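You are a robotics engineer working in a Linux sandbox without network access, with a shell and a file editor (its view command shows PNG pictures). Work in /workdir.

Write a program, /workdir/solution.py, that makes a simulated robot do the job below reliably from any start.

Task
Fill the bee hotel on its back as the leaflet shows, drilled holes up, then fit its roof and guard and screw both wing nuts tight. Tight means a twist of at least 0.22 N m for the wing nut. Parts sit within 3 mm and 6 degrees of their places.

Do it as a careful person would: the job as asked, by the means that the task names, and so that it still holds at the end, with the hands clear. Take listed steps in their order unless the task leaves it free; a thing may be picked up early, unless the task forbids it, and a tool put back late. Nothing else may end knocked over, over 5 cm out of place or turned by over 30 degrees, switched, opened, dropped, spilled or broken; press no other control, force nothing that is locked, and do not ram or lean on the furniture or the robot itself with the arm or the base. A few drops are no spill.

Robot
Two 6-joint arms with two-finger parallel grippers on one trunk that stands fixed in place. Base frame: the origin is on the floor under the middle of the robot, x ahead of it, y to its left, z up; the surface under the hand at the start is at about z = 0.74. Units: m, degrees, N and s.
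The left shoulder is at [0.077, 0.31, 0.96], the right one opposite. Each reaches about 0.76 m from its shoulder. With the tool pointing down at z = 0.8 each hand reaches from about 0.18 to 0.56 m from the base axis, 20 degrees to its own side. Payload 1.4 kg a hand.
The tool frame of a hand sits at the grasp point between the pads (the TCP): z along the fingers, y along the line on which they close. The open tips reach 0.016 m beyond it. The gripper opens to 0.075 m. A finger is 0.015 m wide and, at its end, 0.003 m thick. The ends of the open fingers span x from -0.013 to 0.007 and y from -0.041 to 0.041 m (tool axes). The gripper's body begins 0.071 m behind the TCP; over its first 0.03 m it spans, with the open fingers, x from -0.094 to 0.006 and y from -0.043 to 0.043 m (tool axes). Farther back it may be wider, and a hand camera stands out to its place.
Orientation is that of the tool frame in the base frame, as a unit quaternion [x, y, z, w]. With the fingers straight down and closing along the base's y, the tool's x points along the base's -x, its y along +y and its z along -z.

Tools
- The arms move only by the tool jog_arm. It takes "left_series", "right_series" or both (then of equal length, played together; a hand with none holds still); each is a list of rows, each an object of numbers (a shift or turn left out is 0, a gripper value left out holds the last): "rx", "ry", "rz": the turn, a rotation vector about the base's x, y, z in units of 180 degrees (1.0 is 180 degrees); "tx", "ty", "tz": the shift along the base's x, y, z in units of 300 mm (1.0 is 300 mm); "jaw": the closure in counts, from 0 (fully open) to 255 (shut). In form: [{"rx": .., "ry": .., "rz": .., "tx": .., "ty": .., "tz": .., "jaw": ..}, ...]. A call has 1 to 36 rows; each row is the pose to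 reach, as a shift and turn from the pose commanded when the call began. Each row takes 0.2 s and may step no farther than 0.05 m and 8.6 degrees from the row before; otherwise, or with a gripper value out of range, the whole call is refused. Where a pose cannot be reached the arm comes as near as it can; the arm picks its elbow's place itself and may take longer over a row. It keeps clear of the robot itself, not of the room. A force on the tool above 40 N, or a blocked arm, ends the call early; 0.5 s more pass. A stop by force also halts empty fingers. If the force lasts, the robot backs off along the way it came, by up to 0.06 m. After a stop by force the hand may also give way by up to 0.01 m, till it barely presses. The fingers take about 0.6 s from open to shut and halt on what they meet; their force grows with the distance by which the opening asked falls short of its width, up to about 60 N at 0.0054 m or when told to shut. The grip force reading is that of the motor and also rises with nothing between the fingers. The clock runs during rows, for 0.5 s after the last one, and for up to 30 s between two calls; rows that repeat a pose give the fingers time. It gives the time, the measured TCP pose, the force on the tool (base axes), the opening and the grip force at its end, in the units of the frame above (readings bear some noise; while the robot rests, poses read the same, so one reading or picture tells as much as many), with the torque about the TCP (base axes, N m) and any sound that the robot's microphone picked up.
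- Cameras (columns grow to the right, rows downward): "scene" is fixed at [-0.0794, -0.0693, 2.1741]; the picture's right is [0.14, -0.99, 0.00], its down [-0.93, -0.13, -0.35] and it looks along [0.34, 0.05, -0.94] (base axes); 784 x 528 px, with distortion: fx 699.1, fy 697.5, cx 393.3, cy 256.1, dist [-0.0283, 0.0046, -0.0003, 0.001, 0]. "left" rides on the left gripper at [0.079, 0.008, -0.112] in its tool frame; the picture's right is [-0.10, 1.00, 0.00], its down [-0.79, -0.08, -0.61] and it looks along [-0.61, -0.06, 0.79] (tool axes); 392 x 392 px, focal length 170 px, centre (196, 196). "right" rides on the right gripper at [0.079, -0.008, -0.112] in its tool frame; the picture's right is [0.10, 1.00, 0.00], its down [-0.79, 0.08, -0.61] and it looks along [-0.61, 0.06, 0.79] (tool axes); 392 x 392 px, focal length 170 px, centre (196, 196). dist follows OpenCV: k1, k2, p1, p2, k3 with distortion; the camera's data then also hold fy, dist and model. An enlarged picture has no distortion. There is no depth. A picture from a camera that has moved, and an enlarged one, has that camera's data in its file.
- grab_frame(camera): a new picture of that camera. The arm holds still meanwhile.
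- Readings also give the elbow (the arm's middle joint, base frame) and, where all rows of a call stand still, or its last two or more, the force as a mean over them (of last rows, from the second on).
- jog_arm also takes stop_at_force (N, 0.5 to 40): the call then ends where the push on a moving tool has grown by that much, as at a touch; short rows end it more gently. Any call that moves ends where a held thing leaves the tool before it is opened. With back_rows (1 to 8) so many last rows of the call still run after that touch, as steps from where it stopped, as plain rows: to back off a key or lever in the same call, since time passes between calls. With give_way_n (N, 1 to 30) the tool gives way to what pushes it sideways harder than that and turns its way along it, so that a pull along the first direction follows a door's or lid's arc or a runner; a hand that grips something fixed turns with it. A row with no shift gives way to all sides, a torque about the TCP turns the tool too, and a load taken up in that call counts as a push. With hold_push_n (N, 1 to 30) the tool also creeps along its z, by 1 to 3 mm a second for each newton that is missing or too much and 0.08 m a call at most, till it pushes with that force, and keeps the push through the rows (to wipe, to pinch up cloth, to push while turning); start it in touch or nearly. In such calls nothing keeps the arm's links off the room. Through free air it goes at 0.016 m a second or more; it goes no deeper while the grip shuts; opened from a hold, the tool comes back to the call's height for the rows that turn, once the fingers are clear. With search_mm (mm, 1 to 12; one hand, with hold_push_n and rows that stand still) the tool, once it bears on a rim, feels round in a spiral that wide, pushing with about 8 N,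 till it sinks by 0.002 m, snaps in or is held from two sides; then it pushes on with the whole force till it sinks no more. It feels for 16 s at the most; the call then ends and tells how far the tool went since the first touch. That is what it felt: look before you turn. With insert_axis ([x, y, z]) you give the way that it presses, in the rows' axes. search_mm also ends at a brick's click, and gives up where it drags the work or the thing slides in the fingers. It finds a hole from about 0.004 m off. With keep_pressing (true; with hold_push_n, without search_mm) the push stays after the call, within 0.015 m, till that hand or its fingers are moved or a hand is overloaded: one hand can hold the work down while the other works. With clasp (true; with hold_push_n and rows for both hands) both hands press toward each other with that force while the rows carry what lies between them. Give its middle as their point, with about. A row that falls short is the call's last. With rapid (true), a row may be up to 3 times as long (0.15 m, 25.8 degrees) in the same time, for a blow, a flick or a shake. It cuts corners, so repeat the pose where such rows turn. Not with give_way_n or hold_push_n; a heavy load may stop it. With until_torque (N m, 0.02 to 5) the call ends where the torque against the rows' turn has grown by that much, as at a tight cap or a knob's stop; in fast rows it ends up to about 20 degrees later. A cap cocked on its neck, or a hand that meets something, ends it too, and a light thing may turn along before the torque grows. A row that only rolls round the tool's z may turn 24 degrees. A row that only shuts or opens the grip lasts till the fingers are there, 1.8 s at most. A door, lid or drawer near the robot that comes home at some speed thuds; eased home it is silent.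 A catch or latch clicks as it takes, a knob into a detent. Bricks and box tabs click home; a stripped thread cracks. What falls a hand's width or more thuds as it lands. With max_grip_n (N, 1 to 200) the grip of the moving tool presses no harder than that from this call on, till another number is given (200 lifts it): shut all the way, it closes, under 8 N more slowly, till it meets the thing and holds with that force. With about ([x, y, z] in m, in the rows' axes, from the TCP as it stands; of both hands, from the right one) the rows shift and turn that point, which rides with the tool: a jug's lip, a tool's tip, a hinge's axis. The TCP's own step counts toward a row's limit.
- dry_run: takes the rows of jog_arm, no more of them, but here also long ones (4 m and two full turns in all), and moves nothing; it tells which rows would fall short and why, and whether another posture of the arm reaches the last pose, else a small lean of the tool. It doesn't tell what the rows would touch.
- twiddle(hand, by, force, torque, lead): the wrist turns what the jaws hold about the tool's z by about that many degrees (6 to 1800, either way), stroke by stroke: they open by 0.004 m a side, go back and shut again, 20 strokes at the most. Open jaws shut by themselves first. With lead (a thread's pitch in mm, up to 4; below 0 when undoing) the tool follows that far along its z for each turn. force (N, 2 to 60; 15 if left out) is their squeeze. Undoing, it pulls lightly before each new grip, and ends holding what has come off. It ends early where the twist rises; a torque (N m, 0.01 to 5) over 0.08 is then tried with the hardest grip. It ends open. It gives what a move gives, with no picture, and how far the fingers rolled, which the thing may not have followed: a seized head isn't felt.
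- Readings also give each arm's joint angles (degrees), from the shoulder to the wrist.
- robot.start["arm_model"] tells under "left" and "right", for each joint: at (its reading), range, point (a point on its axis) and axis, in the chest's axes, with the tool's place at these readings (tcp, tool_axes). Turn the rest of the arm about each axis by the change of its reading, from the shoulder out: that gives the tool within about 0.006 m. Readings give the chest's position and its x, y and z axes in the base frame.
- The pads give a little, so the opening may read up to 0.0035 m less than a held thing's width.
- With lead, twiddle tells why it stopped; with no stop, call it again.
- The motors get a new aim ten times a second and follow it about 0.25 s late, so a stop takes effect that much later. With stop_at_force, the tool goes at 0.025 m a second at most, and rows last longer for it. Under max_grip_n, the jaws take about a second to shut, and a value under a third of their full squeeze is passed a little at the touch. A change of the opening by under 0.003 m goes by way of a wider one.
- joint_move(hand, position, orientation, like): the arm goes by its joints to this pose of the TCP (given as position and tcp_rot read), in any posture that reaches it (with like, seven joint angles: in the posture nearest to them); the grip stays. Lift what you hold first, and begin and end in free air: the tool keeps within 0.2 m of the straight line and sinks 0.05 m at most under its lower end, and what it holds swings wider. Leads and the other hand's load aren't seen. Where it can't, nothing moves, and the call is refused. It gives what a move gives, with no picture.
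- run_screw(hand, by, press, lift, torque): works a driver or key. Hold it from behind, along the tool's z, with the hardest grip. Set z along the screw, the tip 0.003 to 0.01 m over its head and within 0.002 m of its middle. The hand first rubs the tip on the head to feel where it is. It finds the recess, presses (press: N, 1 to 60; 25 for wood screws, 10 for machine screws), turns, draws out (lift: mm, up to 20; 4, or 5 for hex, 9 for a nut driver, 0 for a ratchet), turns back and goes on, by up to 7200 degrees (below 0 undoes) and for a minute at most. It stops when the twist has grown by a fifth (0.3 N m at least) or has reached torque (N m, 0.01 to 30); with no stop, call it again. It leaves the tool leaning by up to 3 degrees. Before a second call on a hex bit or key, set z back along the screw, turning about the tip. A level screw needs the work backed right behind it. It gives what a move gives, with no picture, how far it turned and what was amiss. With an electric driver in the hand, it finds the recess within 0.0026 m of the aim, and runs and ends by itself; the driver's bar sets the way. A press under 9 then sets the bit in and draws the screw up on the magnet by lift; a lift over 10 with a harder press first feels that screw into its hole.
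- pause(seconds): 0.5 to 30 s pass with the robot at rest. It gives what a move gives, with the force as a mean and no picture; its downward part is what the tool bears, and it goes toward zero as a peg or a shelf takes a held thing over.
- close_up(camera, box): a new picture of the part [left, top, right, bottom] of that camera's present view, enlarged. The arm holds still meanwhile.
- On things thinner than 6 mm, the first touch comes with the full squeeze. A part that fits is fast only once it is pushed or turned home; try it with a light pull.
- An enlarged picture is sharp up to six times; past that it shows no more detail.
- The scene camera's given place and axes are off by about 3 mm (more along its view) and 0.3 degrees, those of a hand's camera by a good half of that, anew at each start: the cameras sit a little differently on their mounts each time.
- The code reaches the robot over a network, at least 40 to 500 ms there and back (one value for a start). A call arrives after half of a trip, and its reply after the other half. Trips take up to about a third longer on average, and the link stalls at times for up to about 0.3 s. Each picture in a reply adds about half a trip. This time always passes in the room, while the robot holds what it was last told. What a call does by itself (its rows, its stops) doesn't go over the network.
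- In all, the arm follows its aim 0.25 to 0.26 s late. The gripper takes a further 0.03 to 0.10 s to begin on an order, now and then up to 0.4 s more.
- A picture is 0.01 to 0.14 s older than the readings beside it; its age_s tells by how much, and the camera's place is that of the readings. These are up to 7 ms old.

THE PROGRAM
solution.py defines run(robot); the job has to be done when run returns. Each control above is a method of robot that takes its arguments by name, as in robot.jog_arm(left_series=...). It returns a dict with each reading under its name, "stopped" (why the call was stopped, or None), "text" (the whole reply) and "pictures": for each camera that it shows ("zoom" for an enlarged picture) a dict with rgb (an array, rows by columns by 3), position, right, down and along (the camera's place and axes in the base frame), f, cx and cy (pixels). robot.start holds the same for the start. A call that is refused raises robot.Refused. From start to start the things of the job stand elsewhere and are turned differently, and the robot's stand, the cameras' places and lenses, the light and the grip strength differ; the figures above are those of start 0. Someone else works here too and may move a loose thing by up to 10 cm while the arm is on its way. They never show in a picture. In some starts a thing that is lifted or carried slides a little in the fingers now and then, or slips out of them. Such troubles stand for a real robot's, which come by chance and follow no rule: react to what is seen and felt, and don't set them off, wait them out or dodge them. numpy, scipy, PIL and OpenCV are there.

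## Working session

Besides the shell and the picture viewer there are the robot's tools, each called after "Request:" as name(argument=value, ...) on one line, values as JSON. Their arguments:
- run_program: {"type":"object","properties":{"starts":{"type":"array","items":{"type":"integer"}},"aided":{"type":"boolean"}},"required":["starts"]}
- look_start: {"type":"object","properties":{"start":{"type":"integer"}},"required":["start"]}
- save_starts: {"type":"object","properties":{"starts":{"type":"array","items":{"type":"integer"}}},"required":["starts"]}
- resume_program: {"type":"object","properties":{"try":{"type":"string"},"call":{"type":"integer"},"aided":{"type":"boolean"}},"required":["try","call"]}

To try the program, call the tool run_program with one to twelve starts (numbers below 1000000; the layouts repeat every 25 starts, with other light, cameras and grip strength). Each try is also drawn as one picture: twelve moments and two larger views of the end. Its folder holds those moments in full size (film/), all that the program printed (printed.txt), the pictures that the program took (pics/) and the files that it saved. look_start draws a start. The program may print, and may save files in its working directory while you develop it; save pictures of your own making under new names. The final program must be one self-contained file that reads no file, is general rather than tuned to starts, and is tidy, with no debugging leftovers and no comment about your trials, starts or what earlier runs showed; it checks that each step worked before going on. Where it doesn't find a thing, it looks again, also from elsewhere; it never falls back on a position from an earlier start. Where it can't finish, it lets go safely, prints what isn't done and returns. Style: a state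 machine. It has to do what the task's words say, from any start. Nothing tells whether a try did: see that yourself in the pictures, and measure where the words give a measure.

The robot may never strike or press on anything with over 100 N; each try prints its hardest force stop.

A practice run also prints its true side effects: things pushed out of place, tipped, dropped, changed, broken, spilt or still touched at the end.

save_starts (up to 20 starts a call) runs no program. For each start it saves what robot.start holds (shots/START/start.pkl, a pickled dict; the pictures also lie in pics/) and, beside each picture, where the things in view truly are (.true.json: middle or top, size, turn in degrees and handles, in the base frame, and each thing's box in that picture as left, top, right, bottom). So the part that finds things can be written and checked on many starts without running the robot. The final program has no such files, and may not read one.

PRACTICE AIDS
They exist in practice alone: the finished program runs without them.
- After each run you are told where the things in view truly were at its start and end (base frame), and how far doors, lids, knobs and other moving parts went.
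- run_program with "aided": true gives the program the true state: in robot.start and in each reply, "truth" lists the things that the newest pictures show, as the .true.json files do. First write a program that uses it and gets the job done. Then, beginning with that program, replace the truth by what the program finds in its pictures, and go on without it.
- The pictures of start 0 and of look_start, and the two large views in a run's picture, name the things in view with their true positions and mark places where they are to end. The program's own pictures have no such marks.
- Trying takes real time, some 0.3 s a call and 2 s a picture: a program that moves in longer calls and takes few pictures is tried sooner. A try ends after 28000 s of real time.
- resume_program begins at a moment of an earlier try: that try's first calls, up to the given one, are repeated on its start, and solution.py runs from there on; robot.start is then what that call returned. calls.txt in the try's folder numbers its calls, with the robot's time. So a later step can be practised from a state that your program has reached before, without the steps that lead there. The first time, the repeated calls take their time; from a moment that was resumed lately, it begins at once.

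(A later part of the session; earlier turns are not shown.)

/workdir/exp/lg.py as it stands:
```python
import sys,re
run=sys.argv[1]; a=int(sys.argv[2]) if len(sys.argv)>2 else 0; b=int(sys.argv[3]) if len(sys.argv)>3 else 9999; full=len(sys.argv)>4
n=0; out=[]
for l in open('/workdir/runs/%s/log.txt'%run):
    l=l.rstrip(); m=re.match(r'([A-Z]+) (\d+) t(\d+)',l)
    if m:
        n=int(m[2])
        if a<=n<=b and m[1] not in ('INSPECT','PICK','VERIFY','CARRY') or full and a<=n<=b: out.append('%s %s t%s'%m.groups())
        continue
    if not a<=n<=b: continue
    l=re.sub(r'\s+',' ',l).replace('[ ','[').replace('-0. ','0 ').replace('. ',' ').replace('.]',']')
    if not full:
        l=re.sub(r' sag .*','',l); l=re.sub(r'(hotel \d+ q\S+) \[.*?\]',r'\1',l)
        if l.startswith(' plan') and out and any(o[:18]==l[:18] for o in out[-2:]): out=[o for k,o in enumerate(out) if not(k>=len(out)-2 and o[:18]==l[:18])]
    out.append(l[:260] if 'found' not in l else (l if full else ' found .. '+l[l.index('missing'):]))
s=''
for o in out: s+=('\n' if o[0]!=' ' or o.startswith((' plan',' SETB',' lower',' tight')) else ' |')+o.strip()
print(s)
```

View /workdir/v/a.png

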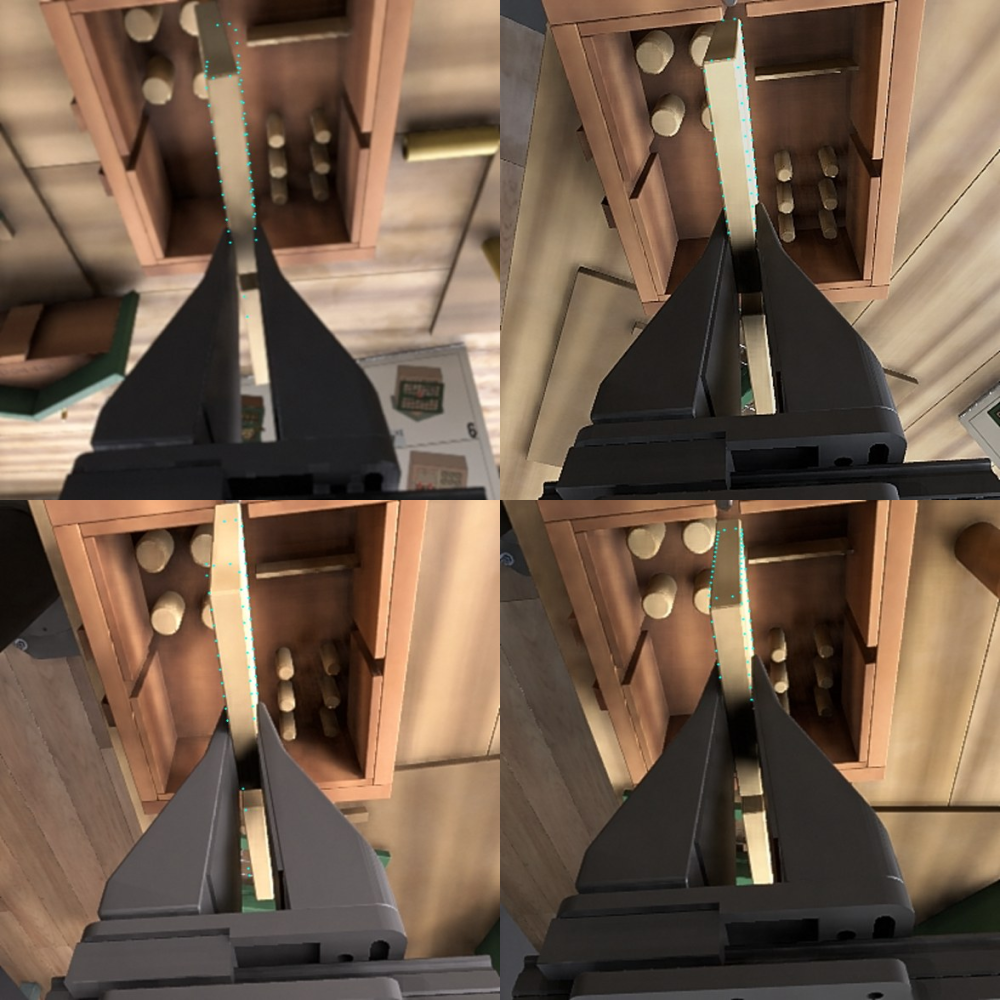

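```bash
cd /workdir; for s in 52 59 56 7 10 4; do echo "== $s"; python exp/lg.py 028_start$s | grep -a -v "no place" | awk '/plan . roof/{p=1} /plan . guard/{p=0} p' | grep -a -v "^CHOOSE [0-9]* t[0-9]*$" | cut -c1-600 | head -14; done
```

```text
== 52
plan r roof (0.534 -0.433 0.783) yaw 165 tilt 8 r0.49 lean 13 skew 0 gap 31 -> place lean 20 cost 3.5 0.0s |glance 640 q0.87 [1.4 0.7 1.1 0 0 0.1] |grasp 644 [1.8 -2.1 3.5 -0.1 -0.5 -0.2] gap 9.3 of 9.2 |hotel 646 q0.85 load q0.81 [0.3 1.2 -0.8 0.2 0.2 -0.2] foot [0.5 -2 99.1] |hotel 649 q0.84 load q0.80 [0.1 1.3 -0.6 0.2 0.1 -0.2] foot [-1.5 -0.4 79.6] |hotel 652 q0.84 load q0.79 [0.2 1.3 -0.7 0.2 0.2 -0.2] foot [-1 -0.5 81.1]
lower 665 goal 0 STUCK (-0.4 -0.5 65) (-1.1 -0.2 64) w(3.7 1.4 59) (0.8 2.3 61) (0.8 2.3 52) (-0.5 1.1 51) w(2.0 2.5 52) (0.5 1.4 51) w(1.3 2.4 52) (0.0 1.4 51) (0.1 1.8 79)
SETBACK 665 Setback the roof did not go in
RECOVER 665 t1205 |hotel 668 q0.86 load q0.81 [1.9 2.4 -1.9 -0.6 1.1 -0.1] foot [0.3 -1.3 101.3] |hotel 671 q0.86 load q0.82 [1.8 2.3 -1.8 -0.6 1.1 -0.1] foot [-0.4 0.8 80.3] |hotel 674 q0.83 load q0.83 [1.9 2.3 -1.8 -0.6 1.1 -0.1] foot [-0.9 0.8 81 ]
lower 686 goal -0 STUCK (0.4 1.0 60) (0.6 0.7 52) (-0.7 0.8 51) w(0.9 1.2 51) (-4.5 2.7 49) w(0.4 3.0 51) (-3.4 4.1 49) w(1.1 5.1 50) (-1.5 4.1 49) (-0.3 2.8 79)
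SETBACK 686 Setback the roof did not go in
RECOVER 686 t1257 |hotel 689 q0.84 load q0.82 [12.1 2.2 -7.7 -0.5 9 -0.1] SLID foot [13 -7 96.5] |hotel 692 q0.88 load q0.81 [0 -0.1 -0.1 0.1 0 0 ] foot [0.3 -1.7 91.6] |hotel 695 q0.90 load q0.83 [0 -0.2 0 0.1 0 0 ] foot [-1.2 -0.4 80.5] |hotel 698 q0.90 load q0.81 [-0.1 -0.2 0.1 0.2 -0.1 -0.1] foot [-0.6 -0.7 78.2]
lower 712 goal 0 STUCK (-0.8 -0.1 64) (-1.7 0.4 63) w(0.3 -1.1 64) (-1.4 -0.1 64) (-2.1 0.2 63) w(5.9 0.4 54) (1.8 0.4 58) (0.5 1.6 52) (-7.4 4.9 50) w(0.4 4.2 51) (-5.5 6.6 49) (-1.0 5.6 80)
SETBACK 712 Setback the roof did not go in
RECOVER 712 t1313
RECOVER 713 t1315
RECOVER 714 t1316
RECOVER 715 t1317
RECOVER 716 t1318
== 59
plan r roof (0.605 -0.384 0.788) yaw -133 tilt 1 r0.55 lean 14 skew 14 gap 31 -> place lean 0 cost 8.1 0.0s |glance 588 q0.86 [0.6 -1.6 1.9 0.1 -0.3 0.2] |! 592 stopped in row 3 (right hand): the held thing left the tool; the commanded pose is now the measured one |grasp 593 [-0.6 0.3 1.1 -0.2 0.2 0 ] gap 9.8 of 9.2
SETBACK 593 Setback stopped in row 3 (right hand): the held thing left the tool; the commanded pose is now the measured one
RECOVER 593 t1066 |hotel 597 q0.89 load q0.74 [-3.9 0.8 0.3 -1 -1.5 0.1] foot [4.3 4.5 96.6] |hotel 600 q0.89 load q0.74 [-3.7 0.8 0.7 -1 -1.2 0.1] foot [0.1 1.1 76.1] |hotel 603 q0.89 load q0.73 [-3.6 0.8 0.8 -1 -1.1 0.1] foot [0.4 1.1 77.5]
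lower 614 goal -0 STUCK (-1.1 3.9 63) (-3.7 9.8 58) w(-2.8 4.5 60) (-3.7 6.5 58) w(-1.2 5.4 59) (-3.6 7.9 56) w(-0.7 3.4 57) (-1.6 3.9 56) (-0.0 0.7 79)
SETBACK 614 Setback the roof did not go in
RECOVER 614 t1128 |hotel 617 q0.88 load q0.89 [2.6 1 5.8 -0.9 3.7 0.2] SLID foot [-5.8 -1.5 93.3] |hotel 620 q0.86 load q0.88 [-0.1 0.1 0 -0.1 -0.1 0.1] foot [-0.5 2.2 98.8] |hotel 623 q0.87 load q0.88 [0.1 0.2 0 -0.2 -0.1 0.1] foot [0.2 1.5 78.3] |hotel 626 q0.87 load q0.90 [0 0.3 0.1 -0.2 -0.1 0.1] foot [0.4 1.5 78.4]
lower 632 goal -0 ok (0.3 0.0 60) (0.2 -0.7 51) (0.2 -0.6 28) (-0.0 -0.7 6) (0.6 -0.9 -1) |hotel 637 q0.85 |part 638 q0.84 [-1.3 -0.2 -2.3 0 0.3 0.4]
CHOOSE 638 t1159 |again 642 q0.89 2 [0 -1.7 1.4 0 0.1 0 ]
== 56
plan r roof (0.537 -0.511 0.788) yaw -100 tilt 4 r0.52 lean 11 skew 14 gap 31 -> place lean 0 cost 6.5 0.0s |glance 643 q0.88 [0.1 1.8 1.5 0.1 -0.3 0.1] |grasp 648 [1.3 0.1 2.4 -0.2 -0.1 0.1] gap 9.0 of 9.2 |hotel 651 q0.87 load q0.82 [1.9 1.6 2.5 -0.6 0.4 -0.5] foot [-4 4.8 96.4] |hotel 654 q0.87 load q0.82 [1.7 1.9 2.5 -0.9 0.3 -0.5] foot [-0.5 2.2 79.5] |hotel 657 q0.86 load q0.81 [1.7 1.9 2.5 -0.8 0.3 -0.5] foot [-0.3 1.4 78.6]
lower 667 goal -0 ok (-0.5 1.4 61) (-0.2 1.0 53) (-0.2 2.2 50) w(0.7 1.2 52) (-0.4 1.4 50) w(2.4 1.8 46) (1.9 0.9 27) (1.8 1.0 5) (1.8 1.0 -0) |hotel 672 q0.89 |part 673 q0.94 [-1.1 0.4 -2.7 0 0.3 0.2]
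CHOOSE 673 t1261 |again 677 q0.86 2 [0.4 -2.4 0.6 0 0.1 0 ]
== 7
plan r roof (0.575 -0.445 0.786) yaw 180 tilt 1 r0.53 lean 10 skew 0 gap 31 -> place lean 10 cost 2.7 0.0s |glance 600 q0.87 [1 1.6 3 0.2 0 0.1] |grasp 604 [-0.2 -0.9 1 0 0 0.1] gap 9.4 of 9.2 |hotel 606 q0.86 load q0.77 [1.2 1.7 -0.8 0.1 -0.1 -0.2] foot [-0.6 -4.2 100.3] |hotel 609 q0.88 load q0.76 [1.2 1.6 -0.8 0.2 0 -0.2] foot [0.3 1 81.7] |hotel 612 q0.84 load q0.80 [1.4 1.7 -1.1 0.1 -0.2 -0.2] foot [-0.4 -1.9 76.8]
lower 623 goal 0 ok (-0.6 -0.9 64) (-0.6 -0.9 63) w(2.0 -0.4 57) (1.5 0.4 60) (0.8 1.8 53) (-0.1 2.7 50) w(1.0 0.8 46) (0.6 1.3 28) (0.2 1.6 7) (0.1 1.7 -2) |hotel 628 q0.83 |part 629 q0.79 [1.2 0 -1.3 -0.7 0 0 ]
CHOOSE 629 t1196 |again 633 q0.91 2 [-0.3 -1.8 0.7 0.1 0 0 ]
== 10
plan r roof (0.607 -0.351 0.785) yaw -118 tilt 1 r0.55 lean 21 skew 21 gap 31 -> place lean 0 cost 10.6 0.0s |glance 620 q0.81 [-0.9 -2.8 2.1 0 0.2 0 ] |! 624 stopped in row 3 (right hand): the held thing left the tool; the commanded pose is now the measured one |grasp 625 [1.7 -0.5 1.6 -0.2 -0.5 0 ] gap 10.9 of 9.2
SETBACK 625 Setback stopped in row 3 (right hand): the held thing left the tool; the commanded pose is now the measured one
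RECOVER 625 t1152 |! 627 stopped in row 34 (right hand): the held thing left the tool; the commanded pose is now the measured one
SETBACK 628 Slip the roof left the fingers
RECOVER 628 t1165
SEARCH 630 t1167 |found .. missing {'roof': 1} 2s |found .. missing {'roof': 1} 1s |found .. missing {'roof': 1} 0s |found .. missing {'roof': 1} 0s
SURVEY 658 t1234 |again 747 q0.65 66 [0.5 2.4 -0.9 0.5 -0.2 0.3] |found .. missing {'roof': 1} 21s |found .. missing {'roof': 1} 1s |found .. missing {'roof': 1} 1s |found .. missing {'roof': 1} 1s
SURVEY 766 t1401 |again 855 q0.73 66 [0.1 -0.2 -0.9 -0.3 0.3 -0.1] |found .. missing {'roof': 1} 23s |found .. missing {'roof': 1} 1s |found .. missing {'roof': 1} 1s |found .. missing {'roof': 1} 1s
SURVEY 874 t1566 |again 963 q0.88 66 [-0.7 0 -0.2 0 0 0 ] |found .. missing {'roof': 1} 17s |found .. missing {'roof': 1} 0s |found .. missing {'roof': 1} 1s |found .. missing {'roof': 1} 0s
SURVEY 983 t1729 |again 1072 q0.89 66 [0.2 0 -0.1 0.2 -0.1 0.1] |found .. missing {'roof': 1} 17s |found .. missing {'roof': 1} 1s |found .. missing {'roof': 1} 1s |found .. missing {'roof': 1} 1s
SURVEY 1090 t1879
FINISH 1090 t1879
END 1092 t1884
== 4
```

```bash
cd /workdir; wc -l src/*; ls runs | tail -15
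```

```text
## Context 8 (from 20:05): memory cut, specks fallback, exp/build.py -> final.py (copy to solution.py for validation), exp/sv.py = recorded surveys (dataset(name)), t34 = detection test
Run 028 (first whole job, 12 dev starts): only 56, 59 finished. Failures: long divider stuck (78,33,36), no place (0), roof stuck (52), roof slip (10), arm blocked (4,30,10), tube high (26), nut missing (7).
      0 src/__pycache__
    242 src/arm.py
     56 src/calib.py
     88 src/cam.py
    210 src/find.py
    115 src/fit.py
    140 src/geom.py
    193 src/handle.py
     15 src/head.txt
    207 src/job.py
     62 src/kin.py
    120 src/kinds.py
     89 src/plan.py
    246 src/planner.py
    275 src/scout.py
    131 src/shape.py
    186 src/things.py
    158 src/world.py
   2533 total
027_start59
027_start7
027_start78
028_start0
028_start10
028_start26
028_start30
028_start33
028_start36
028_start4
028_start52
028_start56
028_start59
028_start7
028_start78wc: src/__pycache__: Is a directory
```

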